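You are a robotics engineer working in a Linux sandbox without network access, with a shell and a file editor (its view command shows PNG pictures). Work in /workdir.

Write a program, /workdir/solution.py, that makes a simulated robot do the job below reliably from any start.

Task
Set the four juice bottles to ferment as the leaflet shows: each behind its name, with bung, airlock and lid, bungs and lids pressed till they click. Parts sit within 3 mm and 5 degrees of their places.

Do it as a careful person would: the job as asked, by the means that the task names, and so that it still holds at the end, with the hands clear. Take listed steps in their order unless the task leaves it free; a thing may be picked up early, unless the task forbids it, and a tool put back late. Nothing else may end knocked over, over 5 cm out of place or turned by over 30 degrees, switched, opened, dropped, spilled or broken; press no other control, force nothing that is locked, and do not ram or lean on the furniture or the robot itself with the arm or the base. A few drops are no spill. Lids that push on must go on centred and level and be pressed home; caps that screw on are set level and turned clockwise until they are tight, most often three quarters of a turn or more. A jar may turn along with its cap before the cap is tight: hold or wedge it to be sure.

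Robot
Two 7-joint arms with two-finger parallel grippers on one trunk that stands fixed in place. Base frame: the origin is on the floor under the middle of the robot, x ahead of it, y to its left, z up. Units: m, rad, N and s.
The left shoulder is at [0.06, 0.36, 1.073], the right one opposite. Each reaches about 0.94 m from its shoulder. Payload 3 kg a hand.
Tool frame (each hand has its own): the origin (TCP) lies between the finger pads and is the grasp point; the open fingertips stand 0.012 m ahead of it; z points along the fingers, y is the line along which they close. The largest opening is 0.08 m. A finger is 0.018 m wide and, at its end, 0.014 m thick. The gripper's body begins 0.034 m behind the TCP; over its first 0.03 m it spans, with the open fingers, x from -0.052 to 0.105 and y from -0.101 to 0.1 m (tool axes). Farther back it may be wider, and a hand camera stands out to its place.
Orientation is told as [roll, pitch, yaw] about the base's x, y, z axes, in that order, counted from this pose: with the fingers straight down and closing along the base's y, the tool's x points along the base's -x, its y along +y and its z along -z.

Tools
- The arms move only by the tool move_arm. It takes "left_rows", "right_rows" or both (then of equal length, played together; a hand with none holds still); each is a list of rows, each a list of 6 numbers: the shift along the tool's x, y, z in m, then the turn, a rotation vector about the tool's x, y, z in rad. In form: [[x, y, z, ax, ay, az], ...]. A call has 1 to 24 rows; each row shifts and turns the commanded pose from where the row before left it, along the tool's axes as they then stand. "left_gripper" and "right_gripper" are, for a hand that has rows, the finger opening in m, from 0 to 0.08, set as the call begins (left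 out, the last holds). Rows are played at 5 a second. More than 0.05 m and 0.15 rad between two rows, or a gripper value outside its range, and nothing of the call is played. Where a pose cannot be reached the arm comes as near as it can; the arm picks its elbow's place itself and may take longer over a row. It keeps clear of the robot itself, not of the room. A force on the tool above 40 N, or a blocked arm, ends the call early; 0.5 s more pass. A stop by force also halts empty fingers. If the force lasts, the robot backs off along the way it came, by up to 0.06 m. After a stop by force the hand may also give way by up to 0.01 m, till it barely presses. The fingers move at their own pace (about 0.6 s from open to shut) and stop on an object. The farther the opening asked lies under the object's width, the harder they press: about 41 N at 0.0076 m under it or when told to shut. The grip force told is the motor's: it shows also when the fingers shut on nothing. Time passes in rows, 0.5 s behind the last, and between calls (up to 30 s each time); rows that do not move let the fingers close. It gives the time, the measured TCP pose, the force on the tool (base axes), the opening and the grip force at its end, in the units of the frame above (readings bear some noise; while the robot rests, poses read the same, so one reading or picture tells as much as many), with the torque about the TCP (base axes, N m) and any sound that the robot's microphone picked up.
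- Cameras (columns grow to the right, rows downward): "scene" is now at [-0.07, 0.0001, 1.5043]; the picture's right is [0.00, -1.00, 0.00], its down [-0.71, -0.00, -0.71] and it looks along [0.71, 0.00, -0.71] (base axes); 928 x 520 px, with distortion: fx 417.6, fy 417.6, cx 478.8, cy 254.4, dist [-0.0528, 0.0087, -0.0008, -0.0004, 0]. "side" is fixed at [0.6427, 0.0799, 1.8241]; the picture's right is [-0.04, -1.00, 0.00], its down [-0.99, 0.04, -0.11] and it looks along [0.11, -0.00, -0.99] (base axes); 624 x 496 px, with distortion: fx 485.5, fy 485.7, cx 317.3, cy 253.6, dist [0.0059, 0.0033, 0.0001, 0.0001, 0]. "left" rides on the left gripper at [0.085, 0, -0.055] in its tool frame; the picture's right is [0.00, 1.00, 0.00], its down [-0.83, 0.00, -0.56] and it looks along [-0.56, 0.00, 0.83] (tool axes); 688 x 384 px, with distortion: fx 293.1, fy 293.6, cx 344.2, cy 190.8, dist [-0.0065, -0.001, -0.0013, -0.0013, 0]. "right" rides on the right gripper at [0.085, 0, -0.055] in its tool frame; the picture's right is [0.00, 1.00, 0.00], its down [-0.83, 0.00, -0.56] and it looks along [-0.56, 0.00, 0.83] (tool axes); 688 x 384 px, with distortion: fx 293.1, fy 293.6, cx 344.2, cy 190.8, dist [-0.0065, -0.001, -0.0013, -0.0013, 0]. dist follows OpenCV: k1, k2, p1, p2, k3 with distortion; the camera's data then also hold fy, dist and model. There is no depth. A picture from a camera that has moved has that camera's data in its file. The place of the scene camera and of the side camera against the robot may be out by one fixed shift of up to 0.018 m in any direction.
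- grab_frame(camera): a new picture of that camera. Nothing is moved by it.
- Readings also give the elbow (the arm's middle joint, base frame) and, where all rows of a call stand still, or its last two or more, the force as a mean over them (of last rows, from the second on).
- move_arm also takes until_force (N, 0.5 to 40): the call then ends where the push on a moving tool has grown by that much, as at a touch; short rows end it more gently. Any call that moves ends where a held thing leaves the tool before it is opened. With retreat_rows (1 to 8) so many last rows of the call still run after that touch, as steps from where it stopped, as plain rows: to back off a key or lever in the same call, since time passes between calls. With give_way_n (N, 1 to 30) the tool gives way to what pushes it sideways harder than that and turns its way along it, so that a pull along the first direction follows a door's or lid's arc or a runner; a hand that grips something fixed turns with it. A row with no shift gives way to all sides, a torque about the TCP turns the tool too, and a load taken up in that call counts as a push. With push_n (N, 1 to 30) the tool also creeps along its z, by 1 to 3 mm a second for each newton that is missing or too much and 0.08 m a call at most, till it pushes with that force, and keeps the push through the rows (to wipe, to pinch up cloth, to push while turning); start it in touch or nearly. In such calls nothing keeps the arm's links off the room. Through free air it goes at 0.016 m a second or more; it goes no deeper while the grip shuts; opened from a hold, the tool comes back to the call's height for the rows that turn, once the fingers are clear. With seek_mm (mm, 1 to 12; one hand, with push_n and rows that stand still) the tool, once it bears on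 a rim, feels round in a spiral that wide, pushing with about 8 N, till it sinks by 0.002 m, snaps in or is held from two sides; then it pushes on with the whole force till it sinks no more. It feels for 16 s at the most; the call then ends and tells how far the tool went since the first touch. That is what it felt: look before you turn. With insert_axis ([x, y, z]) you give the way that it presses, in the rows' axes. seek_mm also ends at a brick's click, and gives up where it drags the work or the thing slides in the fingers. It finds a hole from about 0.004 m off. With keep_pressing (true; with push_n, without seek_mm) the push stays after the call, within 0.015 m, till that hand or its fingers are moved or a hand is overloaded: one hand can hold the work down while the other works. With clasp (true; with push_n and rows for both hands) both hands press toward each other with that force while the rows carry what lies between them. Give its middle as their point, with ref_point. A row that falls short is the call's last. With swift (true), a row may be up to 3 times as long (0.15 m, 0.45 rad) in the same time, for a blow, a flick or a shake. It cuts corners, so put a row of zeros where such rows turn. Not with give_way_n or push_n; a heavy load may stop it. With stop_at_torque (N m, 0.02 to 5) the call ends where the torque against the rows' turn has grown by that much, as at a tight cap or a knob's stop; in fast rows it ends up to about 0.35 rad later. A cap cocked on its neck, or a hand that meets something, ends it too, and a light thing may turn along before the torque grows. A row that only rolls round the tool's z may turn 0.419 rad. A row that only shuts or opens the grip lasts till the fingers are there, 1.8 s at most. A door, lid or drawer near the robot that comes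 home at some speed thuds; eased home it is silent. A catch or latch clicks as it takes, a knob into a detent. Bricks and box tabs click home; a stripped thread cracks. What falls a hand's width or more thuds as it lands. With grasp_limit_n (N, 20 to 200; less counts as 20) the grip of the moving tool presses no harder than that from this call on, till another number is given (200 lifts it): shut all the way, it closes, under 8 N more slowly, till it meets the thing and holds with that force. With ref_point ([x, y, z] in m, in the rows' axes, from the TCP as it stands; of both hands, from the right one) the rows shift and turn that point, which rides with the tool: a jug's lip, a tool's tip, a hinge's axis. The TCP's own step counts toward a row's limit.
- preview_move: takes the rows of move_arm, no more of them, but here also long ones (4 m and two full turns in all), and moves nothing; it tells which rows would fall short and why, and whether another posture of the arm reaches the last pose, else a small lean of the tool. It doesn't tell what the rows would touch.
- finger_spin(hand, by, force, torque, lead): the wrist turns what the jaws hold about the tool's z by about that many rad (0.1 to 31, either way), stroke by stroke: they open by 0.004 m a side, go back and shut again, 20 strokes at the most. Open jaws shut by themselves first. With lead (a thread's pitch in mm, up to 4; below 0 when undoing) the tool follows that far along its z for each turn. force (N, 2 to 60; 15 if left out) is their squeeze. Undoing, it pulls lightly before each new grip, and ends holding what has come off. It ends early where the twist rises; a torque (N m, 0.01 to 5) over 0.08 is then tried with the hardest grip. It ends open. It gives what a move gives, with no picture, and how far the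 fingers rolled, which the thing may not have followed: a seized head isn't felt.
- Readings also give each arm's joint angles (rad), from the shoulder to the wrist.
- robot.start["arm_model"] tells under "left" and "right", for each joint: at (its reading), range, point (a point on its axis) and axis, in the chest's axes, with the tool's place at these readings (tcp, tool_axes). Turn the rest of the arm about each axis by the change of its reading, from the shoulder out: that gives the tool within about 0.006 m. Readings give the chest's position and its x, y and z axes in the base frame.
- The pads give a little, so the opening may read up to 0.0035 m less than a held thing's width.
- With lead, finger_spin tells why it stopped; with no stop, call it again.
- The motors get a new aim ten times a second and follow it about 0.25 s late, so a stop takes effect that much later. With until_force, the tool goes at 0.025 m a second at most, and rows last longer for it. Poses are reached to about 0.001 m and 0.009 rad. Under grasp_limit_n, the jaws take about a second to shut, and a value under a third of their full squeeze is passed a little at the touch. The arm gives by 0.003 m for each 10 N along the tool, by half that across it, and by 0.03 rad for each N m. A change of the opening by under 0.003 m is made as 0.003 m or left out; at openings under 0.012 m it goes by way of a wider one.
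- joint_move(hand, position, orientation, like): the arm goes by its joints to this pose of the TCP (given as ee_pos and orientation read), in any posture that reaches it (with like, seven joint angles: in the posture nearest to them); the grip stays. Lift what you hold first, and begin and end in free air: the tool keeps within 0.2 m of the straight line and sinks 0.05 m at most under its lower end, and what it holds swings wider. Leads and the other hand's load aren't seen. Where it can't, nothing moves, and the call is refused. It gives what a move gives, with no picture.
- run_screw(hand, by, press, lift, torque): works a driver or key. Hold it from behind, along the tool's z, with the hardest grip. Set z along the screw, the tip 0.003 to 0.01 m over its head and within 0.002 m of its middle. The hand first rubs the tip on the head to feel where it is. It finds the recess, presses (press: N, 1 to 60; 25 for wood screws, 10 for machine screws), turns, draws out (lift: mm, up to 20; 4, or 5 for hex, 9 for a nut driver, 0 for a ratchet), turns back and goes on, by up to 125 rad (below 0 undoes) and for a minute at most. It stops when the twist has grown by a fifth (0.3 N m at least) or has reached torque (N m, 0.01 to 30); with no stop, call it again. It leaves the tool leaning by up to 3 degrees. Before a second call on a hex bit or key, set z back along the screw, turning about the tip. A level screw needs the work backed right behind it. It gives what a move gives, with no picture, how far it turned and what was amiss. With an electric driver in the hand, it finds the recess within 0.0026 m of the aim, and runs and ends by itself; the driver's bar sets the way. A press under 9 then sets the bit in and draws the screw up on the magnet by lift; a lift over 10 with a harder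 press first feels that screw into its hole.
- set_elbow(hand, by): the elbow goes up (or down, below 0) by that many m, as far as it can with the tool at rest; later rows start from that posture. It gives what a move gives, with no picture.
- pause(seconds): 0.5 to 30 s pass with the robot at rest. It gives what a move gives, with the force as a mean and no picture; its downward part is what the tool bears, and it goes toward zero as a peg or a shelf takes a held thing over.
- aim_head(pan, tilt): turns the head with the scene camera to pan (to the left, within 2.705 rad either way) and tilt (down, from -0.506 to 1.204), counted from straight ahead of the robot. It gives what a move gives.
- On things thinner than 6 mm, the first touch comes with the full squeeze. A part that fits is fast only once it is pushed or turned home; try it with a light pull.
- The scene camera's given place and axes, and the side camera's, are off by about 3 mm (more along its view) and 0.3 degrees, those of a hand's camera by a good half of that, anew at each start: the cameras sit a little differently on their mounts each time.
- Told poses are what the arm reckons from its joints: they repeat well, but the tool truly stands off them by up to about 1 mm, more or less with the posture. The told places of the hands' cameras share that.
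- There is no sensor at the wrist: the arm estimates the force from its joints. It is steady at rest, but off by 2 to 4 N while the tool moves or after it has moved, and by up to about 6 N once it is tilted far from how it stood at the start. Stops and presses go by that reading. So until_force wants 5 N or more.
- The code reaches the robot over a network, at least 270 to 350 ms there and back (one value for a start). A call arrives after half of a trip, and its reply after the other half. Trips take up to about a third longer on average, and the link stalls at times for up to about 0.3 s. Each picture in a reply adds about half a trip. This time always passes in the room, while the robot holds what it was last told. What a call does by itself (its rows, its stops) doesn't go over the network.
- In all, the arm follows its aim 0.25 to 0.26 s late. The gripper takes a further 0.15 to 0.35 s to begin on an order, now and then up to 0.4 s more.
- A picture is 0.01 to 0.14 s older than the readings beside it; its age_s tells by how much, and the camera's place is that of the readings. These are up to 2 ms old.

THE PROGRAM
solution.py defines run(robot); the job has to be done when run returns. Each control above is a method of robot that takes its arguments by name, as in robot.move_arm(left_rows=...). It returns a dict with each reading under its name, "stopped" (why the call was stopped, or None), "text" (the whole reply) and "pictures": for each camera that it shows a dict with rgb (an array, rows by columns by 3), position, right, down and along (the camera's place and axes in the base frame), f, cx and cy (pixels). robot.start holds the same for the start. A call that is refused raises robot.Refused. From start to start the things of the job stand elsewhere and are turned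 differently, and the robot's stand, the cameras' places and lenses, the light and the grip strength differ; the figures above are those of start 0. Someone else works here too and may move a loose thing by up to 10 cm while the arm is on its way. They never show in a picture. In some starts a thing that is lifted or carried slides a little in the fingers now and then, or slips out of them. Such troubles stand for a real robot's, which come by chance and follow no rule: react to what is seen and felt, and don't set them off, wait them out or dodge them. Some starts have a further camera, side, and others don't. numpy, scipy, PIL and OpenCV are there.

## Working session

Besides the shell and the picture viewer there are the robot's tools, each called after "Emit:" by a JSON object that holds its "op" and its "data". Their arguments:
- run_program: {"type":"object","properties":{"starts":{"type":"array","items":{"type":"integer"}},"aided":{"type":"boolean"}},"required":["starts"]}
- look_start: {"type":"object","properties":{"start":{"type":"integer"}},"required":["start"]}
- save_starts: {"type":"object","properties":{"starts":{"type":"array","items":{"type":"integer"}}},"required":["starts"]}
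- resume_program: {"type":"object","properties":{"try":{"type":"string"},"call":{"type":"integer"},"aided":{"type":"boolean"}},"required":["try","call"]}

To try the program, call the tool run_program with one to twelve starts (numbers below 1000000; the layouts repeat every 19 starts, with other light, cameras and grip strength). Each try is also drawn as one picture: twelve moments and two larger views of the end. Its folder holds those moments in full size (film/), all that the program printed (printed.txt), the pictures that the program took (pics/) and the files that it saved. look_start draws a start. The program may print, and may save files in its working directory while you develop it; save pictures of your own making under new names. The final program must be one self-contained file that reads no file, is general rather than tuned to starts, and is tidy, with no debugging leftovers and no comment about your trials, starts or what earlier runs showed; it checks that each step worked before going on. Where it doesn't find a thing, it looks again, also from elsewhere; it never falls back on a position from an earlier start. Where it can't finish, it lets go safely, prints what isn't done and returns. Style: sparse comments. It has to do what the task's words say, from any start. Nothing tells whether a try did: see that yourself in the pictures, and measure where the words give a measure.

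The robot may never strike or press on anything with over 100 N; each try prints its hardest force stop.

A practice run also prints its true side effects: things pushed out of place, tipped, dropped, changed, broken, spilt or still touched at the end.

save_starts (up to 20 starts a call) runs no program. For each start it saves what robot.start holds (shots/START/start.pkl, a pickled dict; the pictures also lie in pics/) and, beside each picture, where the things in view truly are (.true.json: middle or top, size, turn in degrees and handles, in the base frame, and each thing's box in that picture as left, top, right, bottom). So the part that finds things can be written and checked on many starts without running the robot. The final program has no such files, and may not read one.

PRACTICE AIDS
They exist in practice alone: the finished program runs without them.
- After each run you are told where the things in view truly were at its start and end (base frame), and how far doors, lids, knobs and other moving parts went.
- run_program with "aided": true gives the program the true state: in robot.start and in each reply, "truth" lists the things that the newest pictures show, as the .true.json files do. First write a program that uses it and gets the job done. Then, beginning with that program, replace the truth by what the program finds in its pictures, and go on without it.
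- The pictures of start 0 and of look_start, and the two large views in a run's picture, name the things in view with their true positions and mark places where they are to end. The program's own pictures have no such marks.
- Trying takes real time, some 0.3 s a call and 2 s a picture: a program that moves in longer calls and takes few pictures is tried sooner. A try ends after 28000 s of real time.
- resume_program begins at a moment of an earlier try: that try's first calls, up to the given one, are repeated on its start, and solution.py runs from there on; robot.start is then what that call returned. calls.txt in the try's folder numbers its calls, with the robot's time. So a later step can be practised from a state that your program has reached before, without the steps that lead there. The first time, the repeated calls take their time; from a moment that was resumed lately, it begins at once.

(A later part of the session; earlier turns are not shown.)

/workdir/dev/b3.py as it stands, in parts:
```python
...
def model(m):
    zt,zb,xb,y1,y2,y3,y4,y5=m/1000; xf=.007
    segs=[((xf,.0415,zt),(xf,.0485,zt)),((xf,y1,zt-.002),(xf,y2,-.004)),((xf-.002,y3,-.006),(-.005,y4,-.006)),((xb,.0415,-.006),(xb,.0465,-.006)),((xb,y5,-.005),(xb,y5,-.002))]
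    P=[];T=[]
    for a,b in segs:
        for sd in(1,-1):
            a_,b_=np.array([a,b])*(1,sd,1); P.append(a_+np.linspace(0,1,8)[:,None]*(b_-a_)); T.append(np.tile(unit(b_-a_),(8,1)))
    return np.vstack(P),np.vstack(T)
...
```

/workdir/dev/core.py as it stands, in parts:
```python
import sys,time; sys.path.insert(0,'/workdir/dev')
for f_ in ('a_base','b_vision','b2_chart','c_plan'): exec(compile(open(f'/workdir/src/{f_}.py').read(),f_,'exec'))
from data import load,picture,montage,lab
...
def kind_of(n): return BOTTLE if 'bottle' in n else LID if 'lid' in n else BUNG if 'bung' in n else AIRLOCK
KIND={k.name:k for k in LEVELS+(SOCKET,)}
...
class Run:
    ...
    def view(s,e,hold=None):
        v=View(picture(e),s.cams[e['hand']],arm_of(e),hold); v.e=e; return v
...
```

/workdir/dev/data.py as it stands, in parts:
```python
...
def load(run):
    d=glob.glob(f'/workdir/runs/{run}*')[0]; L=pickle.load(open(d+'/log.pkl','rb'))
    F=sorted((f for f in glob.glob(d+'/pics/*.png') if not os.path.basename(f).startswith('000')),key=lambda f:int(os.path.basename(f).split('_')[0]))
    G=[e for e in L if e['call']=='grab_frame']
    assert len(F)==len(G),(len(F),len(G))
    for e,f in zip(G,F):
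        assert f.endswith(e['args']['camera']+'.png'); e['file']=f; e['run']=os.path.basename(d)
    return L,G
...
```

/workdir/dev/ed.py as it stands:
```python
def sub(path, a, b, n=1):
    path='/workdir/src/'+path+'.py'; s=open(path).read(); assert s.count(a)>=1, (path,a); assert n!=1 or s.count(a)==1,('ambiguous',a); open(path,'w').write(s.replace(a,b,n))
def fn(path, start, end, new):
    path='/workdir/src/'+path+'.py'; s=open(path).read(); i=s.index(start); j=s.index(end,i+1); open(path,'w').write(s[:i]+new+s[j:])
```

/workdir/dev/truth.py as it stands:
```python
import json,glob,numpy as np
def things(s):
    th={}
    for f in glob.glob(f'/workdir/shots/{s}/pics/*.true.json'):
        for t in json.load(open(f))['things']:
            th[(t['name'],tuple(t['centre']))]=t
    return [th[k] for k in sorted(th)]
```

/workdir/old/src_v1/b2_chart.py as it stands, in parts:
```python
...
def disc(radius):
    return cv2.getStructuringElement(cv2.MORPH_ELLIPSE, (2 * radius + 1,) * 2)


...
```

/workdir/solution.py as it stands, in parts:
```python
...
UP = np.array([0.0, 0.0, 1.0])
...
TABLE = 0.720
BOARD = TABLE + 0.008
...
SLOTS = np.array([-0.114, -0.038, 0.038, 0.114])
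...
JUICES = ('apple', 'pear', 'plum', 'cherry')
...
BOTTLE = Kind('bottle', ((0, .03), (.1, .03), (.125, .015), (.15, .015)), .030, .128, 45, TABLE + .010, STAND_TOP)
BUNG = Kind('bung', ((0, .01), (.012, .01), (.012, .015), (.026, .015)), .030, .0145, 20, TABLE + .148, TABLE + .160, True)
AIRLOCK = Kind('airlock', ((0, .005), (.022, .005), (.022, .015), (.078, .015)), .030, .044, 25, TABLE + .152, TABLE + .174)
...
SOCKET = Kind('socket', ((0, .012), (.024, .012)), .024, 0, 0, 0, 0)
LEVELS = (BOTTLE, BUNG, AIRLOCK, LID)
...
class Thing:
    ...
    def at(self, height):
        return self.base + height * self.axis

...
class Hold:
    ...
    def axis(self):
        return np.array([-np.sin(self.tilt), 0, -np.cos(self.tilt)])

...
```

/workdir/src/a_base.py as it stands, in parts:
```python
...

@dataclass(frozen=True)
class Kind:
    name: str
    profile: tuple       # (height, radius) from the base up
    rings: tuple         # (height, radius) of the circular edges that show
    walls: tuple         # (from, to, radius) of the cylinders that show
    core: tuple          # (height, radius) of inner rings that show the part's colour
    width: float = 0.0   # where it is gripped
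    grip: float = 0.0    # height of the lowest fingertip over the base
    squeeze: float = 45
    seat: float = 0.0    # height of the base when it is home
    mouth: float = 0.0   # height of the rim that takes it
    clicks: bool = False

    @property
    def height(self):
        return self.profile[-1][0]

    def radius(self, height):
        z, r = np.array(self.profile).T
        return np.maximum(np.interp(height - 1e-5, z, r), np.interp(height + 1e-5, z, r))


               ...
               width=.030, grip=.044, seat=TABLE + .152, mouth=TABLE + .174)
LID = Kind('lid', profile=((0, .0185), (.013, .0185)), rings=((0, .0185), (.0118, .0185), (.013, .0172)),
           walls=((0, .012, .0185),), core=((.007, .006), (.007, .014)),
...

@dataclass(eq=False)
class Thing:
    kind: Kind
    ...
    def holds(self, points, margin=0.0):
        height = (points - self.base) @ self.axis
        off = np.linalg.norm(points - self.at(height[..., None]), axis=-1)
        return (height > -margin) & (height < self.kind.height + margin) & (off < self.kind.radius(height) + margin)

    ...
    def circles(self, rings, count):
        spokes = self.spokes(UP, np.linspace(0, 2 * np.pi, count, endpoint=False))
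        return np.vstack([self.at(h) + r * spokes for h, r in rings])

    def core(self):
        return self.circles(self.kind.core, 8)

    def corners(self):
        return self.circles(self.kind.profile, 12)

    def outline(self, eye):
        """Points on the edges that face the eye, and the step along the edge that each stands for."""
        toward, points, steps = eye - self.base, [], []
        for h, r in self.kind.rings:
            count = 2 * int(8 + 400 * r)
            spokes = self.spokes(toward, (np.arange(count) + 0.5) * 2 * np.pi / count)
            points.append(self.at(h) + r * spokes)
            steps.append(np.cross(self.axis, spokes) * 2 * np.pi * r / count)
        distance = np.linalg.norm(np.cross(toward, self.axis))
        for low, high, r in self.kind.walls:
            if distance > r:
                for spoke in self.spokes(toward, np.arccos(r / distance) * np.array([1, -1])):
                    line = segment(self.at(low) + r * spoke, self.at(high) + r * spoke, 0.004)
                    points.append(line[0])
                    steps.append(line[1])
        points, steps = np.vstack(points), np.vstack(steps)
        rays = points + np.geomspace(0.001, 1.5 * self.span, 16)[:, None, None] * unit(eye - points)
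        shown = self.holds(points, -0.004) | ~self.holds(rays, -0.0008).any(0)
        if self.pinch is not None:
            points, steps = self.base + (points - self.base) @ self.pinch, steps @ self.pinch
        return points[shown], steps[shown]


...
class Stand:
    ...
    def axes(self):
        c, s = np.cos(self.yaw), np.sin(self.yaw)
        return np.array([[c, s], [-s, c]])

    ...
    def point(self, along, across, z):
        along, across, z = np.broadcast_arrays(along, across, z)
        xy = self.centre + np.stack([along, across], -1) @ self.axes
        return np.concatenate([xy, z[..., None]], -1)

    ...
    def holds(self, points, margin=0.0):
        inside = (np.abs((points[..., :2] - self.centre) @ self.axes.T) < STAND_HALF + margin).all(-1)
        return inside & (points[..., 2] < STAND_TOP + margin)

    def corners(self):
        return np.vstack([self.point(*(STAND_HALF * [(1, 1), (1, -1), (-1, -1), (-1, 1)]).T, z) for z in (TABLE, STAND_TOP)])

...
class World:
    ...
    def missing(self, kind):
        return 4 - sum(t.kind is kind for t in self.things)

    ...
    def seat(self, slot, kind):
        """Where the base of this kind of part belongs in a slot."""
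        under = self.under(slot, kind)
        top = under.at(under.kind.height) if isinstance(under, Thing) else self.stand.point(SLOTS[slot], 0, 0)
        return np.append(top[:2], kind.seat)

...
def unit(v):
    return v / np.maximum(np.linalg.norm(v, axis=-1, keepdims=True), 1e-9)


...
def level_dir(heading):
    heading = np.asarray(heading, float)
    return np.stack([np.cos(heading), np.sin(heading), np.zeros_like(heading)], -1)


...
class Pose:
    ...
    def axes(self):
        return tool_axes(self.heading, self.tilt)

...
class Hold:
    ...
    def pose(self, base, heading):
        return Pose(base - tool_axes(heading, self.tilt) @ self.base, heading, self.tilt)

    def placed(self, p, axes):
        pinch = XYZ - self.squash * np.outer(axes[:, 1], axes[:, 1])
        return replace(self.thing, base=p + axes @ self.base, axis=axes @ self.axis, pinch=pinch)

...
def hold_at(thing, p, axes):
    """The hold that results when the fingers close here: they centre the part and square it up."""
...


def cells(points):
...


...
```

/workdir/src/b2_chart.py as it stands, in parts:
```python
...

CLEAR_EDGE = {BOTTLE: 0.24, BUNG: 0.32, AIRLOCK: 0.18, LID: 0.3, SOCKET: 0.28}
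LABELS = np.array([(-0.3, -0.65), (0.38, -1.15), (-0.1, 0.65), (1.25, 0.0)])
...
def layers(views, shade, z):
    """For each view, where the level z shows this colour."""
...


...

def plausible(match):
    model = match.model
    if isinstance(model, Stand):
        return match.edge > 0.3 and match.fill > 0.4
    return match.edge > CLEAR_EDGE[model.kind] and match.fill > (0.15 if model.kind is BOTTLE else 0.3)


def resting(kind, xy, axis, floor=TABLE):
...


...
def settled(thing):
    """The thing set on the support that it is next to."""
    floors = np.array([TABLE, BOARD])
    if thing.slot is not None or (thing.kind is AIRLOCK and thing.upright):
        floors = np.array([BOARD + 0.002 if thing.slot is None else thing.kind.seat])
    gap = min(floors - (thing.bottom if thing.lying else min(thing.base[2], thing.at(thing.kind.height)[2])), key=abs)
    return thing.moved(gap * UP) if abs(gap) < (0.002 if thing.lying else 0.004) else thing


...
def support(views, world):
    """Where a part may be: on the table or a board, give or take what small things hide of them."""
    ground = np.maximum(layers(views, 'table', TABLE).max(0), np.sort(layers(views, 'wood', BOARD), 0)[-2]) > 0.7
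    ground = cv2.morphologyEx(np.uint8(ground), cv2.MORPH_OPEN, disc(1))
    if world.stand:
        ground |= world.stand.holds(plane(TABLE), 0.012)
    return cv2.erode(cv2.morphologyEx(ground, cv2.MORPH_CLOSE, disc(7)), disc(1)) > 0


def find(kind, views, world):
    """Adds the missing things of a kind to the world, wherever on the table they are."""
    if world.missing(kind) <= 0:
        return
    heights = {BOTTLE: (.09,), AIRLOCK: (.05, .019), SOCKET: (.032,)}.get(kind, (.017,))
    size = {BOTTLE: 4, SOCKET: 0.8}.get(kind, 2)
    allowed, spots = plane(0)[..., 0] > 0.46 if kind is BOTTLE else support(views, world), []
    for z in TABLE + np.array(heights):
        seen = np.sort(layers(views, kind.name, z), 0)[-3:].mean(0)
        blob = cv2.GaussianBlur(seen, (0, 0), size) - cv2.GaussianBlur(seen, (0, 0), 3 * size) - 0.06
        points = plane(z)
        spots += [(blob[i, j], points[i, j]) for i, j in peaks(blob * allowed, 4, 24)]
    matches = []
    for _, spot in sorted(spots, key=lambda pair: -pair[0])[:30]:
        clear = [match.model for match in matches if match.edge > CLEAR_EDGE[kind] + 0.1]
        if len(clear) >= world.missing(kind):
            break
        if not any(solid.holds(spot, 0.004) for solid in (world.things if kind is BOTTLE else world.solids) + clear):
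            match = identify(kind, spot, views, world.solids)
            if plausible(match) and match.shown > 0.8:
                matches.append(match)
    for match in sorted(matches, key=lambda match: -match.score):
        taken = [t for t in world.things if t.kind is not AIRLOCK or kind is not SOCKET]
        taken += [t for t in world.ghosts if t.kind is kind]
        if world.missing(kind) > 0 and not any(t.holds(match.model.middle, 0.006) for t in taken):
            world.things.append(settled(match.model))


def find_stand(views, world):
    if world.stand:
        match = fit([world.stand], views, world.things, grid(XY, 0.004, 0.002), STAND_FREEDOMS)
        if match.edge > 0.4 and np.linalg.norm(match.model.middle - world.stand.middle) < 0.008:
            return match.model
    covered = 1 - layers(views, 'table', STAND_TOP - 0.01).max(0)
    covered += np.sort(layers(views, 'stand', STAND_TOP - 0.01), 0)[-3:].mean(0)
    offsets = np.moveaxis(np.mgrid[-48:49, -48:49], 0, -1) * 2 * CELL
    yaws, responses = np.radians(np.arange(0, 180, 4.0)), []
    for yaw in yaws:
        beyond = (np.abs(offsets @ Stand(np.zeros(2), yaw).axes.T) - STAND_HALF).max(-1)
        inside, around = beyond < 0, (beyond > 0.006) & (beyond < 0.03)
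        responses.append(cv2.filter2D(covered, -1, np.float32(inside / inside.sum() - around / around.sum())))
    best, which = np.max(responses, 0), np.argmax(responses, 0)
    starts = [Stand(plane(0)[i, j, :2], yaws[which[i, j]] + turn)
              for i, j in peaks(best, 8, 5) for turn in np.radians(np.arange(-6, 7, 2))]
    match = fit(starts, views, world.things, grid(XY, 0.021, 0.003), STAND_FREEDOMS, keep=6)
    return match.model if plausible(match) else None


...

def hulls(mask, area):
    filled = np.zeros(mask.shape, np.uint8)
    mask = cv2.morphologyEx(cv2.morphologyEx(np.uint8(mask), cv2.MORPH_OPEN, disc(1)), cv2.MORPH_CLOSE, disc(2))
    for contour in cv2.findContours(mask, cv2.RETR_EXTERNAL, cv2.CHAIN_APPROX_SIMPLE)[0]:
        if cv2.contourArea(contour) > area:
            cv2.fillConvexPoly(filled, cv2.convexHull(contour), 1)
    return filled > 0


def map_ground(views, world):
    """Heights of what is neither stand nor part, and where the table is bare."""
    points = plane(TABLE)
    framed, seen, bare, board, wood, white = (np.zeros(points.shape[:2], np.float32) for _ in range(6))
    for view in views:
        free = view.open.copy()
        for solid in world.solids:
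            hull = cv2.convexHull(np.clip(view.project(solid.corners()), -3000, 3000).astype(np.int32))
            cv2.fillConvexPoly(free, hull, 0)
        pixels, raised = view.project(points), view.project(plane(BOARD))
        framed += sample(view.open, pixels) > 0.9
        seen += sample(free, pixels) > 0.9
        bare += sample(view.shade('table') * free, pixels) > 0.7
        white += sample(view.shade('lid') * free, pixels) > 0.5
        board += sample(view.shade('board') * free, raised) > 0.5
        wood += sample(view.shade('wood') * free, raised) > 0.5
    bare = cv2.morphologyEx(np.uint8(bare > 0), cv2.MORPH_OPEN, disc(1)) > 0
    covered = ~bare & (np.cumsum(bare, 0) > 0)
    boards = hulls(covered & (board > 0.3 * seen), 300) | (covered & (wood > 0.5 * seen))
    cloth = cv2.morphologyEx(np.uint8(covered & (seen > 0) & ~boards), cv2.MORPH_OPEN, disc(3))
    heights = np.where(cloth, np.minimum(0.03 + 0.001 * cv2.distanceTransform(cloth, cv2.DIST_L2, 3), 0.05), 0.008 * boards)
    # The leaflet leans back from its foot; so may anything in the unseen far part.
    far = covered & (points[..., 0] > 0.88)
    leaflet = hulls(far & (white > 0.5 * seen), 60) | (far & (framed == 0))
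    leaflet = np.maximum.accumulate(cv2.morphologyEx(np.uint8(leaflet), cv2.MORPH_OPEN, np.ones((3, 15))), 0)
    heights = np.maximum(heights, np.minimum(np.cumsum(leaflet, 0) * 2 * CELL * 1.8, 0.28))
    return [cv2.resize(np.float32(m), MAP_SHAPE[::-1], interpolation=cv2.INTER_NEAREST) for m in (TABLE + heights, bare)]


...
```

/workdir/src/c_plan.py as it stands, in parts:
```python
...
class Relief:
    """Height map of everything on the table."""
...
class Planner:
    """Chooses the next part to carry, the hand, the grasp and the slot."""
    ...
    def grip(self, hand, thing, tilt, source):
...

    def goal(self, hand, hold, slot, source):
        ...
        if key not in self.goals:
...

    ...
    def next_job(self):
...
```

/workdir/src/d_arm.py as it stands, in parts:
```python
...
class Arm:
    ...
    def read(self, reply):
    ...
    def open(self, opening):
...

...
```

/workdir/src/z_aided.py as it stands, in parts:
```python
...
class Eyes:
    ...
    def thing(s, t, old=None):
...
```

View /workdir/dev/b.png

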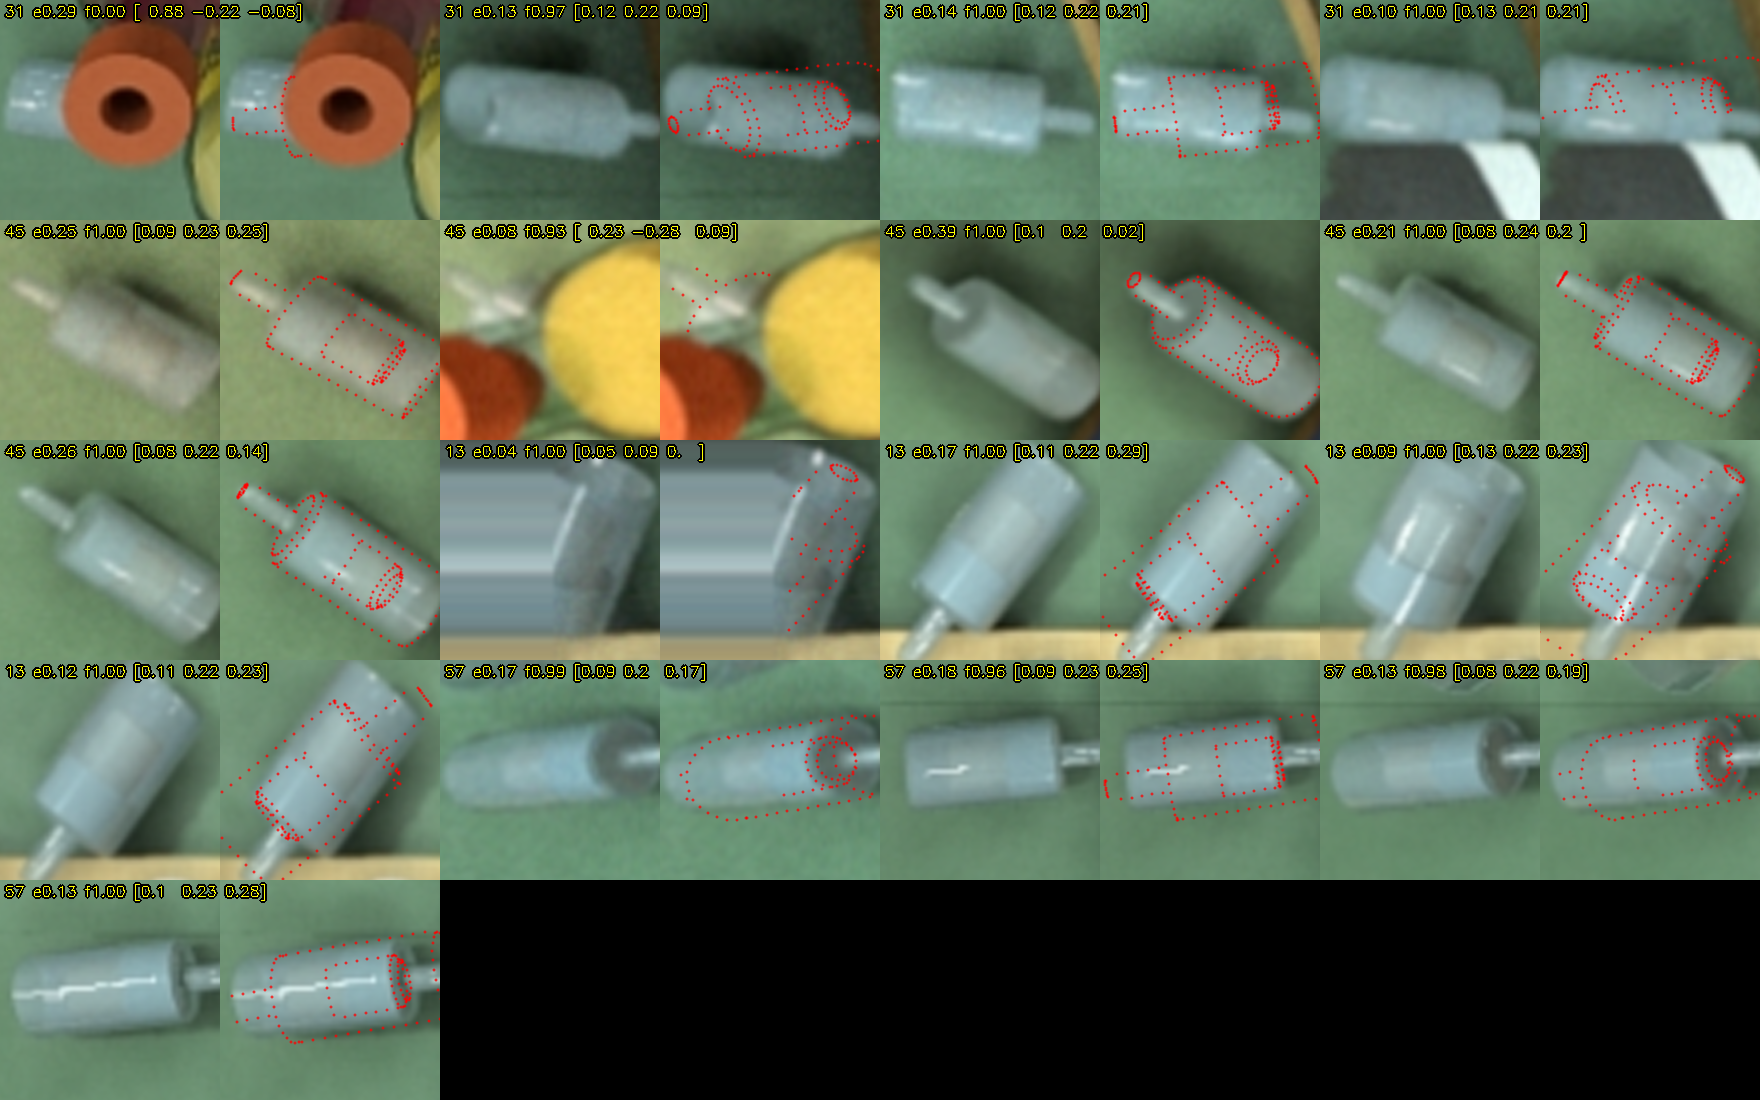

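```bash
cd /workdir; python3 - <<'E'
exec(open('/workdir/dev/ed.py').read())
A='a_base';B='b2_chart'
sub(A,"""LID = Kind('lid',""","""# Lying, an airlock shows its outer shape and its colour better than its inner parts.
LYING_AIRLOCK = replace(AIRLOCK, rings=((.0003, .003), (.023, .015), (.078, .0146)), walls=AIRLOCK.walls[:2],
                        core=((.012, 0), (.028, .011), (.04, .012), (.055, .012), (.072, .011)))
LID = Kind('lid',""")
sub(A,"""    @property
    def middle(self):
        return self.at(self.kind.height / 2)
""","""    @property
    def looks(self):
        return LYING_AIRLOCK if self.kind is AIRLOCK and self.lying else self.kind

    @property
    def middle(self):
        return self.at(self.kind.height / 2)
""")
sub(A,"self.circles(self.kind.core, 8)","self.circles(self.looks.core, 8)")
sub(A,"for h, r in self.kind.rings:","for h, r in self.looks.rings:")
sub(A,"for low, high, r in self.kind.walls:","for low, high, r in self.looks.walls:")
sub(B,"""    ground = np.maximum(layers(views, 'table', TABLE).max(0), np.sort(layers(views, 'wood', BOARD), 0)[-2]) > 0.7
    ground = cv2.morphologyEx(np.uint8(ground), cv2.MORPH_OPEN, disc(1))
""","""    table = layers(views, 'table', TABLE).max(0) > 0.7
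    ground = hulls(table, 3000) & (table | (np.sort(layers(views, 'wood', BOARD), 0)[-2] > 0.7))
    ground = cv2.morphologyEx(np.uint8(ground), cv2.MORPH_OPEN, disc(1))
""")
s=open('/workdir/src/b2_chart.py').read(); i=s.index("def hulls("); j=s.index("def map_ground"); h=s[i:j]; s=s[:i]+s[j:]; k=s.index("def plausible"); open('/workdir/src/b2_chart.py','w').write(s[:k]+h+s[k:])
E
cat > dev/t9.py <<'E'
exec(open('/workdir/dev/core.py').read())
_id=identify
def identify(kind,spot,views,solids):
    m=_id(kind,spot,views,solids); LOGS.append('%s e%.2f f%.2f s%.1f z%.1f'%((1000*m.model.middle).round(),m.edge,m.fill,m.shown,m.model.axis[2])); return m
for run,i in (('009_start31',12),('009_start31',0),('009_start45',6),('008_start13',0),('009_start57',0)):
    r=Run(run); E=[e for e in r.G if e['tag']=='survey'][i:i+6]; V=[r.view(e) for e in E]
    w=pickle.load(open(f'/workdir/dev/w_{run}_{i}.pkl','rb'))
    for t in w.things: t.kind=KIND[t.kind.name]
    w.things=[t for t in w.things if t.kind is not AIRLOCK or t.slot is not None]; w.things=[t for t in w.things if t.kind is BOTTLE or t.slot is not None]
    CLEAR_EDGE[AIRLOCK]=.3; LOGS=[]; t0=time.time(); find(AIRLOCK,V,w); print(run,i,'%.1f'%(time.time()-t0)); print('   '+'\n   '.join(sorted(LOGS,key=lambda s:s.split(' e')[1])[::-1][:9]))
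E
python3 dev/t9.py
```

```text
009_start31 12 11.2
   [834. -15. 735.] e0.48 f0.96 s3.2 z0.0
   [ 702. -239.  741.] e0.44 f0.98 s4.6 z-0.0
   [ 733. -294.  768.] e0.37 f0.89 s4.0 z1.0
   [1053.  -87.  735.] e0.30 f1.00 s1.4 z-0.0
   [1034. -170.  729.] e0.29 f1.00 s3.7 z-0.0
   [ 824. -482.  739.] e0.26 f0.13 s3.0 z0.0
   [ 819. -415.  743.] e0.25 f0.13 s3.5 z0.0
   [ 769. -231.  736.] e0.20 f0.16 s4.9 z-0.0
   [895. 435. 734.] e0.19 f0.57 s2.5 z0.0
009_start31 0 9.6
   [ 716. -240.  741.] e0.42 f0.99 s4.6 z0.0
   [ 796. -296.  766.] e0.40 f0.92 s3.1 z1.0
   [ 732. -296.  767.] e0.36 f0.90 s4.0 z1.0
   [ 859. -296.  766.] e0.35 f0.97 s3.0 z1.0
   [1055.  -86.  734.] e0.29 f1.00 s1.4 z-0.0
   [1034. -171.  728.] e0.25 f1.00 s3.8 z-0.0
   [ 824. -480.  741.] e0.25 f0.13 s3.0 z0.0
   [ 823. -427.  738.] e0.23 f0.14 s3.5 z0.0
   [895. 449. 743.] e0.20 f0.58 s2.2 z0.0
009_start45 6 12.3
   [1064. -120.  743.] e0.72 f0.00 s0.4 z0.0
   [ 763. -155.  733.] e0.43 f1.00 s4.2 z-0.0
   [ 764. -389.  769.] e0.35 f0.87 s3.3 z1.0
   [ 826. -394.  769.] e0.32 f0.99 s2.7 z1.0
   [ 833. -366.  741.] e0.21 f0.23 s3.4 z0.0
   [899. 345. 737.] e0.18 f0.73 s2.9 z-0.0
   [610.   5. 725.] e0.18 f0.03 s5.7 z-0.0
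   [ 764. -391.  768.] e0.16 f0.84 s3.6 z-1.0
   [934. 311. 732.] e0.16 f0.62 s2.8 z-0.0
008_start13 0 10.2
   [ 568. -360.  732.] e0.40 f1.00 s3.5 z-0.0
   [ 569. -360.  732.] e0.40 f1.00 s3.5 z-0.0
   [ 680. -398.  768.] e0.36 f0.81 s3.0 z1.0
   [ 806. -398.  768.] e0.35 f0.97 s3.0 z1.0
   [ 742. -398.  768.] e0.35 f0.89 s3.2 z1.0
   [ 945. -200.  734.] e0.23 f0.75 s4.7 z-0.0
   [984. 140. 732.] e0.21 f0.92 s4.4 z-0.0
   [967. 130. 740.] e0.20 f0.86 s4.3 z-0.0
   [992. 105. 768.] e0.19 f0.57 s1.4 z1.0
009_start57 0 10.2
   [ 792. -272.  770.] e0.39 f0.93 s3.2 z1.0
   [ 667. -285.  769.] e0.39 f0.86 s4.0 z1.0
   [ 737. -337.  734.] e0.36 f0.99 s4.0 z-0.0
   [ 737. -337.  734.] e0.36 f0.99 s4.0 z-0.0
   [ 854. -266.  770.] e0.36 f0.94 s3.1 z1.0
   [ 821. -434.  740.] e0.27 f0.16 s3.7 z0.0
   [ 935. -340.  733.] e0.21 f0.18 s2.8 z-0.0
   [ 793. -273.  769.] e0.18 f0.90 s3.6 z-1.0
   [ 666. -288.  767.] e0.17 f0.85 s4.0 z-1.0
```

```bash
cd /workdir; python3 - <<'E'
exec(open('/workdir/dev/ed.py').read())
B='b2_chart'
sub(B,"CLEAR_EDGE = {BOTTLE: 0.24, BUNG: 0.32, AIRLOCK: 0.18, LID: 0.3, SOCKET: 0.28}","CLEAR_EDGE = {BOTTLE: 0.24, BUNG: 0.3, AIRLOCK: 0.2, LYING_AIRLOCK: 0.25, LID: 0.3, SOCKET: 0.28}")
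sub(B,"match.edge > CLEAR_EDGE[model.kind] and","match.edge > CLEAR_EDGE[model.looks] and")
fn(B,"    matches = []\n","def find_stand",'''    taken = [t for t in world.things if t.kind is not AIRLOCK or kind is not SOCKET] + [t for t in world.ghosts if t.kind is kind]
    matches = []
    for _, spot in sorted(spots, key=lambda pair: -pair[0])[:30]:
        clear = [match.model for match in matches if match.edge > CLEAR_EDGE[match.model.looks] + 0.1]
        if len(clear) >= world.missing(kind):
            break
        if not any(solid.holds(spot, 0.004) for solid in (world.things if kind is BOTTLE else world.solids) + clear):
            match = identify(kind, spot, views, world.solids)
            middle = match.model.middle
            rivals = [other for other in matches if other.model.holds(middle, 0.006)]
            if (plausible(match) and match.shown > 0.8 and allowed[tuple(cells(middle) // 2)]
                    and not any(t.holds(middle, 0.006) for t in taken) and all(match.score > r.score for r in rivals)):
                matches = [other for other in matches if other not in rivals] + [match]
    matches.sort(key=lambda match: -match.score)
    world.things += [settled(match.model) for match in matches[:world.missing(kind)]]


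''')
sub('b_vision',"@dataclass\nclass Match:","@dataclass(eq=False)\nclass Match:")
E
python3 dev/t8.py | grep -v "socket\|lid \[.*\[.*\[.*\[.*\]$\|bottle \[\|bung \["
```

```text
008_start13 3 t 7.1
   stand (array([-0.85, -1.02]), np.float64(0.45))
   airlock [-0.5 -1.3 -2.8] axis[-0.79  0.61 -0.02] [-1.2 -1.1  0. ] [-1.5 -0.9  0. ] [-1.3 -0.9  0. ]
   again: t 2.9 20 20 []
009_start31 3 t 12.1
   stand (array([-0.32,  1.22]), np.float64(-0.23))
   airlock [ 1.7  2.2 -2.3] axis[-0.03  1.    0.  ] [1.6 0.7 0. ] [2.1 0.6 0. ] [1.  0.8 0. ]
   again: t 3.6 20 20 []
009_start31 230 t 19.0
   stand (array([0.11, 0.6 ]), np.float64(-0.42))
   bottle s0[ 0.7  1.7 -0. ] s1[ 0.9  1.2 -0. ] s2[ 0.1  1.9 -0. ] s3[ 0.6  1.5 -0. ]
   bung s0[ 0.6  1.6 -0. ] s1[ 0.7  1.1 -0. ] s2[ 0.1  2.  -0. ] s3[ 1.   1.2 -0. ]
   airlock [ 1.4  1.2 -1.5] axis[-0.01  1.   -0.02] [2.6 0.3 0. ] [1.7 0.7 0. ]
   again: t 13.0 18 18 []
009_start31 258 t 24.3
   stand (array([-0.62,  1.52]), np.float64(0.18))
   bottle s0[ 0.5  1.6 -0. ] s1[ 0.7  1.1 -0. ] s2[-0.2  1.8 -0. ] s3[ 0.3  1.6 -0. ]
   bung s0[ 0.4  1.5 -0. ] s1[ 0.4  1.1 -0. ] s2[-0.4  2.  -0. ]
   airlock [1.7 1.6 0.1] axis[-0.14 -0.99  0.  ] [ 1.1  1.4 -2.2] axis[-0.05  1.   -0.  ] [1.3 0.5 0. ]
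   again: t 18.3 16 16 []
009_start45 3 t 5.7
   stand (array([-0.44, -0.25]), np.float64(-0.55))
   airlock [-1.3  0.4  0. ] [-1.   0.5  0. ] [-0.6 -0.   0. ] [-1.4  0.1  0. ]
   lid at[ 837. -342.  728.] [-0.6  0.6 -0.5] [-1.1  0.1 -0.5] [-1.4  0.8 -0.5]
   again: t 2.7 20 20 []
009_start45 224 t 19.0
   stand (array([-0.41,  0.04]), np.float64(-0.42))
   bottle s3[-0.  -0.1 -0. ] s2[-0.   0.2 -0. ] s0[-1.  -0.2 -0. ] s1[-0.1  0.  -0. ]
   bung s0[-0.7 -0.2 -0. ] s1[-0.4 -0.  -0. ] s2[-0.1  0.1 -0. ] s3[-0.2 -0.1 -0. ]
   airlock [0.3 0.  0. ] axis[ 0.56  0.83 -0.  ] [-0.5  0.3  0. ] [-1.3  0.3  0. ]
   lid at[ 837. -342.  728.] [-1.3  0.2 -0.5] [-1.1  0.5 -0.5] [-0.5  0.2 -0.5]
   again: t 14.6 17 17 []
009_start57 3 t 6.7
   stand (array([ 0.23, -0.37]), np.float64(-0.37))
   airlock [-0.7  0.6  0.4] axis[ 0.07 -1.   -0.01] [-0.1  0.7  0. ] [-0.8  0.1  0. ] [-0.   0.8  0. ]
   again: t 3.3 20 20 []
009_start57 197 t 16.4
   stand (array([ 0.34, -0.74]), np.float64(-0.56))
   bottle s0[-0.2  0.1 -0. ] s1[ 0.1  0.  -0. ] s3[ 0.1  0.1 -0. ] s2[ 0.4 -0.1 -0. ]
   bung s0[-0.2 -0.  -0. ] s1[-0. -0. -0.] s2[ 0.2 -0.3 -0. ] s3[ 0.7 -0.1 -0. ]
   airlock [-0.6  0.5 -1.7] axis[ 0.07 -1.   -0.01] [-0.2  0.6  0. ] [-0.9  0.9  0. ] [-0.2  0.8  0. ]
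   again: t 2.5 20 20 []
009_start87 3 t 18.5
   stand (array([ 0.42, -2.3 ]), np.float64(0.19))
   airlock [-0.7 -1.3  0. ] [-0.7 -0.3  0. ] [-0.5 -0.9  0. ] [-0.7 -0.5  0. ]
   again: t 2.7 20 20 []
009_start87 375 t 6.7
   stand (array([ 0.63, -2.54]), np.float64(0.09))
   bottle s1[ 1.  -1.9 -0. ] s2[ 0.6 -1.6 -0. ] s3[ 0.9 -2.2 -0. ] s0[ 0.8 -1.4 -0. ]
   bung s0[-0.1 -0.7 -0. ] s1[ 1.4 -1.2 -0. ] s2[ 0.5 -1.3 -0. ] s3[ 0.7 -2.  -0. ]
   airlock s0[ 1.1 -0.9 -0. ] s1[ 1.6 -1.1 -0. ] s2[ 0.6 -1.1 -0. ] s3[ 0.6 -1.9 -0. ]
   lid s0[-2.2  0.8 -0.5] s1[ 1.8 -1.  -0.5] s2[ 0.3 -0.5 -0.5] at[ 651. -105.  720.]
   again: t 2.9 20 20 []
```

```bash
cd /workdir; python3 - <<'E'
exec(open('/workdir/dev/ed.py').read())
sub('b2_chart',"(0.002 if thing.lying else 0.004)","(0.003 if thing.lying else 0.004)")
E
cat > dev/t_plan.py <<'E'
exec(open('/workdir/dev/core.py').read())
from truth import things
def world_of(s):
    w=World(); T=things(s)
    for t in T:
        c=np.array(t['centre']); n=t['name']
        if 'stand' in n: w.stand=Stand(c[:2],np.radians(t['yaw']),JUICES); continue
        k=kind_of(n); a=UP.copy()
        if t['tilt']>45:
            a=level_dir(np.radians(t['yaw']+90))
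            if (s in (0,1,8,16,18) and a[1]>0) or (s==13 and a[0]>0) or (s==12 and a[1]<0): a=-a
        w.things.append(Thing(k,c-a*k.height/2,a,n.split()[0] if k is BOTTLE else None))
        if k is AIRLOCK and t['tilt']<45: w.things.append(Thing(SOCKET,np.r_[c[:2],BOARD]))
    L=sorted([t for t in w.things if t.kind is LID],key=lambda t:t.base[0])
    if len(L)==3: w.things.append(Thing(LID,L[2].base+(L[2].base-L[0].base)/2))
    w.clutter=np.full(MAP_SHAPE,TABLE,np.float32); w.bare=np.zeros(MAP_SHAPE,np.float32); w.bare[100:340,80:720]=1
    for ks,m in (((BOTTLE,),.04),((BUNG,LID,SOCKET),.02)):
        P=np.vstack([t.base[:2]+d for t in w.things if t.kind in ks for d in m*np.array([(1,1),(1,-1),(-1,1),(-1,-1)])])
        h=cv2.convexHull(cells(P)[:,::-1].astype(np.int32)); cv2.fillConvexPoly(w.clutter,h,BOARD); cv2.fillConvexPoly(w.bare,h,0)
    w.clutter[335:]=1.0
    return w
def play(w,j):
    t=j.thing
    if j.slot is None:
        r=hold_at(t,j.grip.pose.p,j.grip.pose.axes).placed(j.goal.p,j.goal.axes); t.base,t.axis=r.base,r.axis
    else:
        t.base=w.seat(j.slot,t.kind); t.axis=UP.copy(); t.slot=j.slot; t.home=j.final; t.passing=not j.final
def tell(j):
    return '%s%s%s c%.1f t%.0f>%.0f h%.0f>%.0f'%(j.hand[0],'T' if j.slot is None else j.slot,('' if j.final else '*')+('' if j.thing.upright else 'LY' if j.thing.lying else 'INV'),j.cost,np.degrees(j.grip.pose.tilt),np.degrees(j.goal.tilt),np.degrees(j.grip.pose.heading),np.degrees(j.goal.heading))
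if __name__=='__main__':
  for s in map(int,sys.argv[1:]):
    w=world_of(s); t0=time.time(); o=[]
    for k in LEVELS:
        out=[]
        for _ in range(9):
            j=Planner(w,k).next_job()
            if not j: break
            if j.cost>5 or not j.thing.upright: out.append(tell(j))
            play(w,j)
        o.append(k.name+' '+' | '.join(out)+('' if sum(t.home for t in w.things if t.kind is k)==4 else ' INCOMPLETE'))
    print(s,'%.0fs'%(time.time()-t0),*o,sep=';  ')
E
python3 dev/t_plan.py 0 1 2 3 4 5 6 7 8 9 > dev/o1.txt 2>&1 & python3 dev/t_plan.py 10 11 12 13 14 15 16 17 18 > dev/o2.txt 2>&1; wait; cat dev/o1.txt dev/o2.txt
```

```text
0;  10s;  bottle ;  bung ;  airlock r1LY c0.9 t-50>40 h-83>-10 | r3* c9.0 t0>-0 h10>30;  lid l0 c5.5 t30>30 h-10>-60
1;  8s;  bottle ;  bung ;  airlock r2LY c1.1 t-35>55 h-51>100;  lid 
2;  8s;  bottle ;  bung ;  airlock ;  lid 
3;  9s;  bottle ;  bung ;  airlock ;  lid 
4;  8s;  bottle ;  bung ;  airlock ;  lid 
5;  9s;  bottle ;  bung ;  airlock ;  lid 
6;  12s;  bottle ;  bung ;  airlock r3* c9.3 t0>-0 h0>20;  lid l0 c6.6 t30>30 h-40>-50
7;  9s;  bottle ;  bung ;  airlock ;  lid 
8;  11s;  bottle ;  bung ;  airlock r2LY c0.8 t-50>40 h-68>-10 | r0* c10.7 t0>-0 h0>40;  lid 
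9;  9s;  bottle ;  bung ;  airlock ;  lid 
10;  8s;  bottle ;  bung ;  airlock ;  lid 
11;  11s;  bottle ;  bung r1 c5.1 t-30>-30 h120>-160;  airlock r3* c10.1 t10>10 h-40>40;  lid 
12;  10s;  bottle ;  bung ;  airlock r2LY c10.2 t-35>55 h91>110 | r3* c10.6 t0>-0 h0>30;  lid 
13;  7s;  bottle ;  bung ;  airlock r3LY c2.9 t-50>40 h141>80;  lid 
14;  9s;  bottle ;  bung r0 c5.1 t-30>-30 h-90>-170;  airlock ;  lid 
15;  9s;  bottle ;  bung ;  airlock ;  lid 
16;  9s;  bottle ;  bung ;  airlock r2LY c1.4 t-50>40 h-113>80 | l3 c5.7 t30>30 h-30>-60;  lid 
17;  11s;  bottle ;  bung ;  airlock r3* c8.5 t0>-0 h10>30;  lid 
18;  8s;  bottle ;  bung ;  airlock r1LY c1.9 t-50>40 h-117>80;  lid 
```

```bash
cd /workdir; cat > dev/t_drop.py <<'E'
__name__='x'
exec(open('/workdir/dev/t_plan.py').read())
rng=np.random.default_rng(int(sys.argv[1])); ok=0; N=int(sys.argv[2]); kinds=[KIND[k] for k in sys.argv[3:]]
for n in range(N):
    s=rng.integers(19); w=world_of(s); k=kinds[rng.integers(len(kinds))]; done=rng.integers(4)
    for kk in LEVELS[:LEVELS.index(k)+1]:
        P=[t for t in w.things if t.kind is kk]; order=np.argsort(-w.stand.point(SLOTS,0,0)[:,0])
        for t,slot in list(zip(P,order))[:4 if kk is not k else done]:
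            t.base=w.seat(slot,kk); t.axis=UP.copy(); t.slot=slot; t.home=True
    t=[t for t in w.things if t.kind is k and not t.home][0]; w.things.remove(t); R=Relief(w)
    while True:
        h=level_dir(rng.uniform(0,6.3))
        a={AIRLOCK:[h],LID:[UP,-UP,-UP,-UP,h],BUNG:[UP,-UP,-UP,h,unit(h+.44*UP)]}[k]; a=a[rng.integers(len(a))]
        xy=w.stand.point(rng.uniform(-.2,.2),rng.uniform(-.16,.16),0)[:2]; r=resting(k,xy,a); c=r.corners()
        if xy[0]>.53 and xy[0]<.92 and (R.height(c,.002)<TABLE+.001).all(): break
    w.things.append(r); loc=(r.middle[:2]-w.stand.centre)@w.stand.axes.T; rel=np.degrees(r.heading-w.stand.yaw)%180
    t0=time.time(); out=[]
    for _ in range(10):
        j=Planner(w,k).next_job()
        if not j: break
        if j.thing is r: out.append(tell(j))
        play(w,j)
    good=sum(t.home for t in w.things if t.kind is k)==4; ok+=good
    print('OK  ' if good else 'FAIL',s,k.name,done,'z%.1f'%a[2],'along %.0f across %.0f rel %.0f'%(*(1000*loc),rel),'x%.2f'%xy[0],'%.0fs'%(time.time()-t0),' | '.join(out),flush=True)
print(ok,N)
E
timeout 550 python3 dev/t_drop.py 1 30 airlock > dev/o1.txt 2>&1 & timeout 550 python3 dev/t_drop.py 2 36 lid bung > dev/o2.txt 2>&1; wait; cat dev/o1.txt dev/o2.txt
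```

```text
OK   8 airlock 2 z0.0 along 20 across -151 rel 148 x0.76 2s rTLY c9.0 t0>0 h328>30 | l0LY c2.2 t-40>50 h-150>-140
OK   16 airlock 3 z0.0 along -68 across 92 rel 152 x0.62 0s l0LY c8.2 t-50>40 h-166>30
OK   2 airlock 1 z0.0 along 45 across 134 rel 100 x0.76 2s lTLY c8.4 t0>0 h-80>-120 | l0LY c1.4 t-30>60 h-120>-140
OK   8 airlock 0 z0.0 along -16 across -140 rel 11 x0.72 3s l1LY c4.5 t-50>40 h-169>-90
OK   8 airlock 2 z0.0 along 115 across -99 rel 67 x0.85 1s r1LY c4.9 t-50>40 h-113>-20
OK   10 airlock 3 z0.0 along -167 across 114 rel 77 x0.55 0s l0LY c1.4 t-50>40 h69>-100
OK   12 airlock 3 z0.0 along 58 across 70 rel 160 x0.73 1s rTLY c22.7 t15>15 h93>90 | l3LY c2.5 t-30>60 h-0>-70
FAIL 7 airlock 3 z0.0 along 185 across -112 rel 131 x0.92 0s 
OK   0 airlock 1 z0.0 along 69 across 134 rel 144 x0.79 2s rTLY c12.9 t-15>-15 h174>0 | r1LY c2.1 t-50>40 h180>-10
OK   18 airlock 3 z0.0 along 64 across -81 rel 156 x0.66 1s lTLY c19.5 t30>30 h-70>-90 | l3LY c2.6 t-25>65 h-90>-110
OK   12 airlock 3 z0.0 along 133 across -140 rel 53 x0.58 0s l3LY c1.4 t-50>40 h76>30
FAIL 14 airlock 3 z0.0 along 53 across 99 rel 60 x0.84 0s 
OK   5 airlock 1 z0.0 along -121 across 159 rel 22 x0.62 1s l0LY c6.4 t-25>65 h-164>-130
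OK   1 airlock 0 z0.0 along -171 across -78 rel 123 x0.53 4s lTLY c10.4 t-15>-15 h258>30 | l1LY c1.4 t-50>40 h-150>-120
OK   17 airlock 3 z0.0 along -119 across -69 rel 176 x0.77 1s lTLY c16.4 t30>30 h-50>-150 | r3LY c1.5 t-25>65 h-60>120
OK   3 airlock 1 z0.0 along 31 across 151 rel 150 x0.60 2s lTLY c8.0 t0>0 h293>30 | l1LY c1.4 t-50>40 h-150>-100
FAIL 16 airlock 3 z0.0 along -5 across -92 rel 166 x0.79 0s 
OK   5 airlock 0 z0.0 along 114 across -66 rel 9 x0.84 3s rTLY c24.6 t30>30 h-267>-30 | l0LY c2.2 t-25>65 h60>-130
FAIL 17 airlock 3 z0.0 along -82 across 111 rel 101 x0.87 0s 
OK   15 airlock 0 z0.0 along -120 across 156 rel 141 x0.59 3s lTLY c8.5 t0>0 h-20>-60 | l0LY c1.8 t-25>65 h-60>-110
OK   12 airlock 3 z0.0 along 2 across -155 rel 115 x0.69 0s l3LY c4.5 t-50>40 h138>30
OK   3 airlock 1 z0.0 along -86 across 79 rel 28 x0.74 2s lTLY c19.9 t30>30 h21>-180 | l1LY c2.2 t-50>40 h-180>-100
OK   16 airlock 1 z0.0 along 42 across 98 rel 84 x0.70 2s lTLY c9.7 t0>0 h-54>90 | l2LY c1.4 t-45>45 h90>50
OK   13 airlock 2 z0.0 along 104 across -152 rel 91 x0.86 1s rTLY c16.3 t-30>-30 h161>-120 | r1LY c1.9 t-25>65 h-120>130
OK   2 airlock 1 z0.0 along -9 across -119 rel 134 x0.71 2s rTLY c9.4 t0>0 h119>-30 | r0LY c1.5 t-25>65 h-30>130
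OK   7 airlock 0 z0.0 along -45 across 93 rel 43 x0.77 3s lTLY c16.1 t0>0 h-127>-90 | r2LY c1.4 t-50>40 h-90>70
OK   10 airlock 2 z0.0 along -137 across 145 rel 34 x0.58 2s lTLY c8.6 t-15>-15 h26>-30 | r1LY c1.3 t-50>40 h150>-30
OK   15 airlock 0 z0.0 along -142 across 70 rel 165 x0.59 2s l0LY c5.9 t-25>65 h-176>-110
FAIL 18 airlock 1 z0.0 along -182 across -104 rel 64 x0.91 1s 
FAIL 14 airlock 0 z0.0 along -20 across 146 rel 121 x0.91 3s 
24 30
OK   15 lid 0 z1.0 along 25 across -112 rel 161 x0.81 2s r1 c0.8 t10>10 h80>20
FAIL 14 lid 2 z-1.0 along 53 across 150 rel 107 x0.89 1s 
OK   16 bung 1 z0.4 along -73 across 136 rel 100 x0.59 1s l2LY c1.0 t-16>50 h-38>-90
FAIL 14 lid 1 z1.0 along 72 across 112 rel 107 x0.85 1s 
OK   11 bung 1 z-1.0 along 37 across 116 rel 5 x0.68 3s lTINV c9.1 t-55>35 h-120>-150 | l1LY c1.5 t-50>40 h-150>-100
OK   4 lid 1 z-1.0 along 9 across -91 rel 13 x0.70 2s lTINV c11.0 t-55>35 h60>-90 | l1LY c1.1 t-50>40 h-90>-80
FAIL 6 lid 0 z-1.0 along -17 across 127 rel 124 x0.90 5s 
OK   13 lid 3 z-1.0 along 37 across 85 rel 140 x0.66 2s rTINV c10.2 t-55>35 h120>150 | r0LY c1.5 t-55>35 h150>90
OK   18 bung 1 z1.0 along -192 across 107 rel 16 x0.86 1s r3 c6.4 t30>30 h40>100
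OK   7 lid 1 z0.0 along -183 across -65 rel 89 x0.58 1s l1LY c1.0 t-45>45 h-111>30
OK   10 lid 3 z1.0 along -81 across -157 rel 8 x0.60 0s l0 c0.0 t0>-0 h-40>-30
OK   0 bung 3 z0.4 along 193 across -17 rel 175 x0.60 1s lTLY c12.9 t15>15 h40>-150 | r3LY c2.2 t-6>60 h-150>130
OK   1 lid 1 z-1.0 along -141 across -93 rel 30 x0.55 2s lTINV c12.1 t-55>35 h-110>-90 | l1LY c3.3 t-25>65 h-90>-120
FAIL 14 lid 3 z-1.0 along -86 across 131 rel 107 x0.91 0s 
OK   8 bung 1 z1.0 along 25 across 87 rel 0 x0.76 1s l2 c1.3 t10>10 h-70>-20
OK   13 lid 3 z1.0 along 67 across 129 rel 140 x0.65 0s r0 c0.1 t0>-0 h-10>20
FAIL 17 bung 0 z-1.0 along -38 across 152 rel 136 x0.87 3s 
OK   15 lid 2 z-1.0 along -153 across 150 rel 161 x0.56 2s rTINV c8.6 t-55>35 h90>150 | r1LY c1.4 t-55>35 h150>-40
OK   15 lid 3 z-1.0 along -56 across 63 rel 161 x0.68 1s rTINV c9.7 t-55>35 h110>150 | r0LY c1.5 t-55>35 h150>-40
OK   12 bung 0 z-1.0 along -103 across -111 rel 157 x0.81 5s lTINV c21.0 t-57>33 h140>-180 | r1LY c1.8 t-50>40 h-180>70
OK   17 lid 1 z-1.0 along 84 across 76 rel 136 x0.73 3s rTINV c2.4 t15>15 h120>0 | lTINV c9.1 t-55>35 h60>-150 | l1LY c1.9 t-55>35 h-150>-70
OK   7 bung 3 z-1.0 along -31 across -65 rel 20 x0.73 1s rTINV c11.7 t-55>35 h-110>-180 | l0LY c1.9 t-50>40 h-180>-130
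OK   16 bung 0 z-1.0 along 95 across 122 rel 138 x0.72 4s lTINV c1.1 t0>0 h-60>-30 | rTINV c9.5 t-55>35 h170>-30 | l3LY c1.3 t-25>65 h-30>-80
OK   17 bung 0 z1.0 along 116 across 73 rel 136 x0.70 3s r3 c2.7 t20>20 h130>90
OK   10 bung 3 z-1.0 along -105 across -136 rel 8 x0.58 1s lTINV c10.9 t-55>35 h-140>-120 | r0LY c2.5 t-50>40 h-120>130
OK   2 bung 2 z-1.0 along -11 across -102 rel 0 x0.71 2s rTINV c10.1 t-55>35 h-70>-180 | l1LY c2.2 t-50>40 h-180>-130
OK   17 bung 2 z0.0 along 189 across -50 rel 58 x0.57 2s rTLY c13.9 t0>0 h12>30 | r3LY c1.6 t-25>65 h120>130
OK   1 bung 3 z0.0 along -195 across 126 rel 126 x0.61 0s l0LY c2.2 t-40>50 h96>-150
OK   4 bung 0 z0.4 along -26 across -86 rel 49 x0.74 3s lTLY c14.2 t15>15 h-114>-90 | l3LY c3.1 t2>65 h-90>-140
OK   2 lid 0 z1.0 along -165 across -112 rel 0 x0.55 2s l3 c2.5 t-20>-20 h-60>170
OK   9 lid 3 z-1.0 along -112 across 141 rel 73 x0.56 1s rTINV c10.6 t-55>35 h130>120 | r3LY c1.6 t-50>40 h120>0
OK   12 bung 3 z1.0 along -136 across -103 rel 157 x0.84 0s l3 c1.7 t10>10 h-50>-60
OK   15 lid 2 z1.0 along -176 across -67 rel 161 x0.61 1s r1 c1.9 t-20>-20 h-70>60
FAIL 13 lid 1 z0.0 along -128 across -64 rel 26 x0.63 2s 
OK   14 lid 0 z-1.0 along 62 across -90 rel 107 x0.66 4s rTINV c8.6 t-55>35 h130>120 | r1LY c0.8 t-55>35 h120>-10
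FAIL 6 lid 0 z-1.0 along -180 across 7 rel 124 x0.89 5s 
29 36
```

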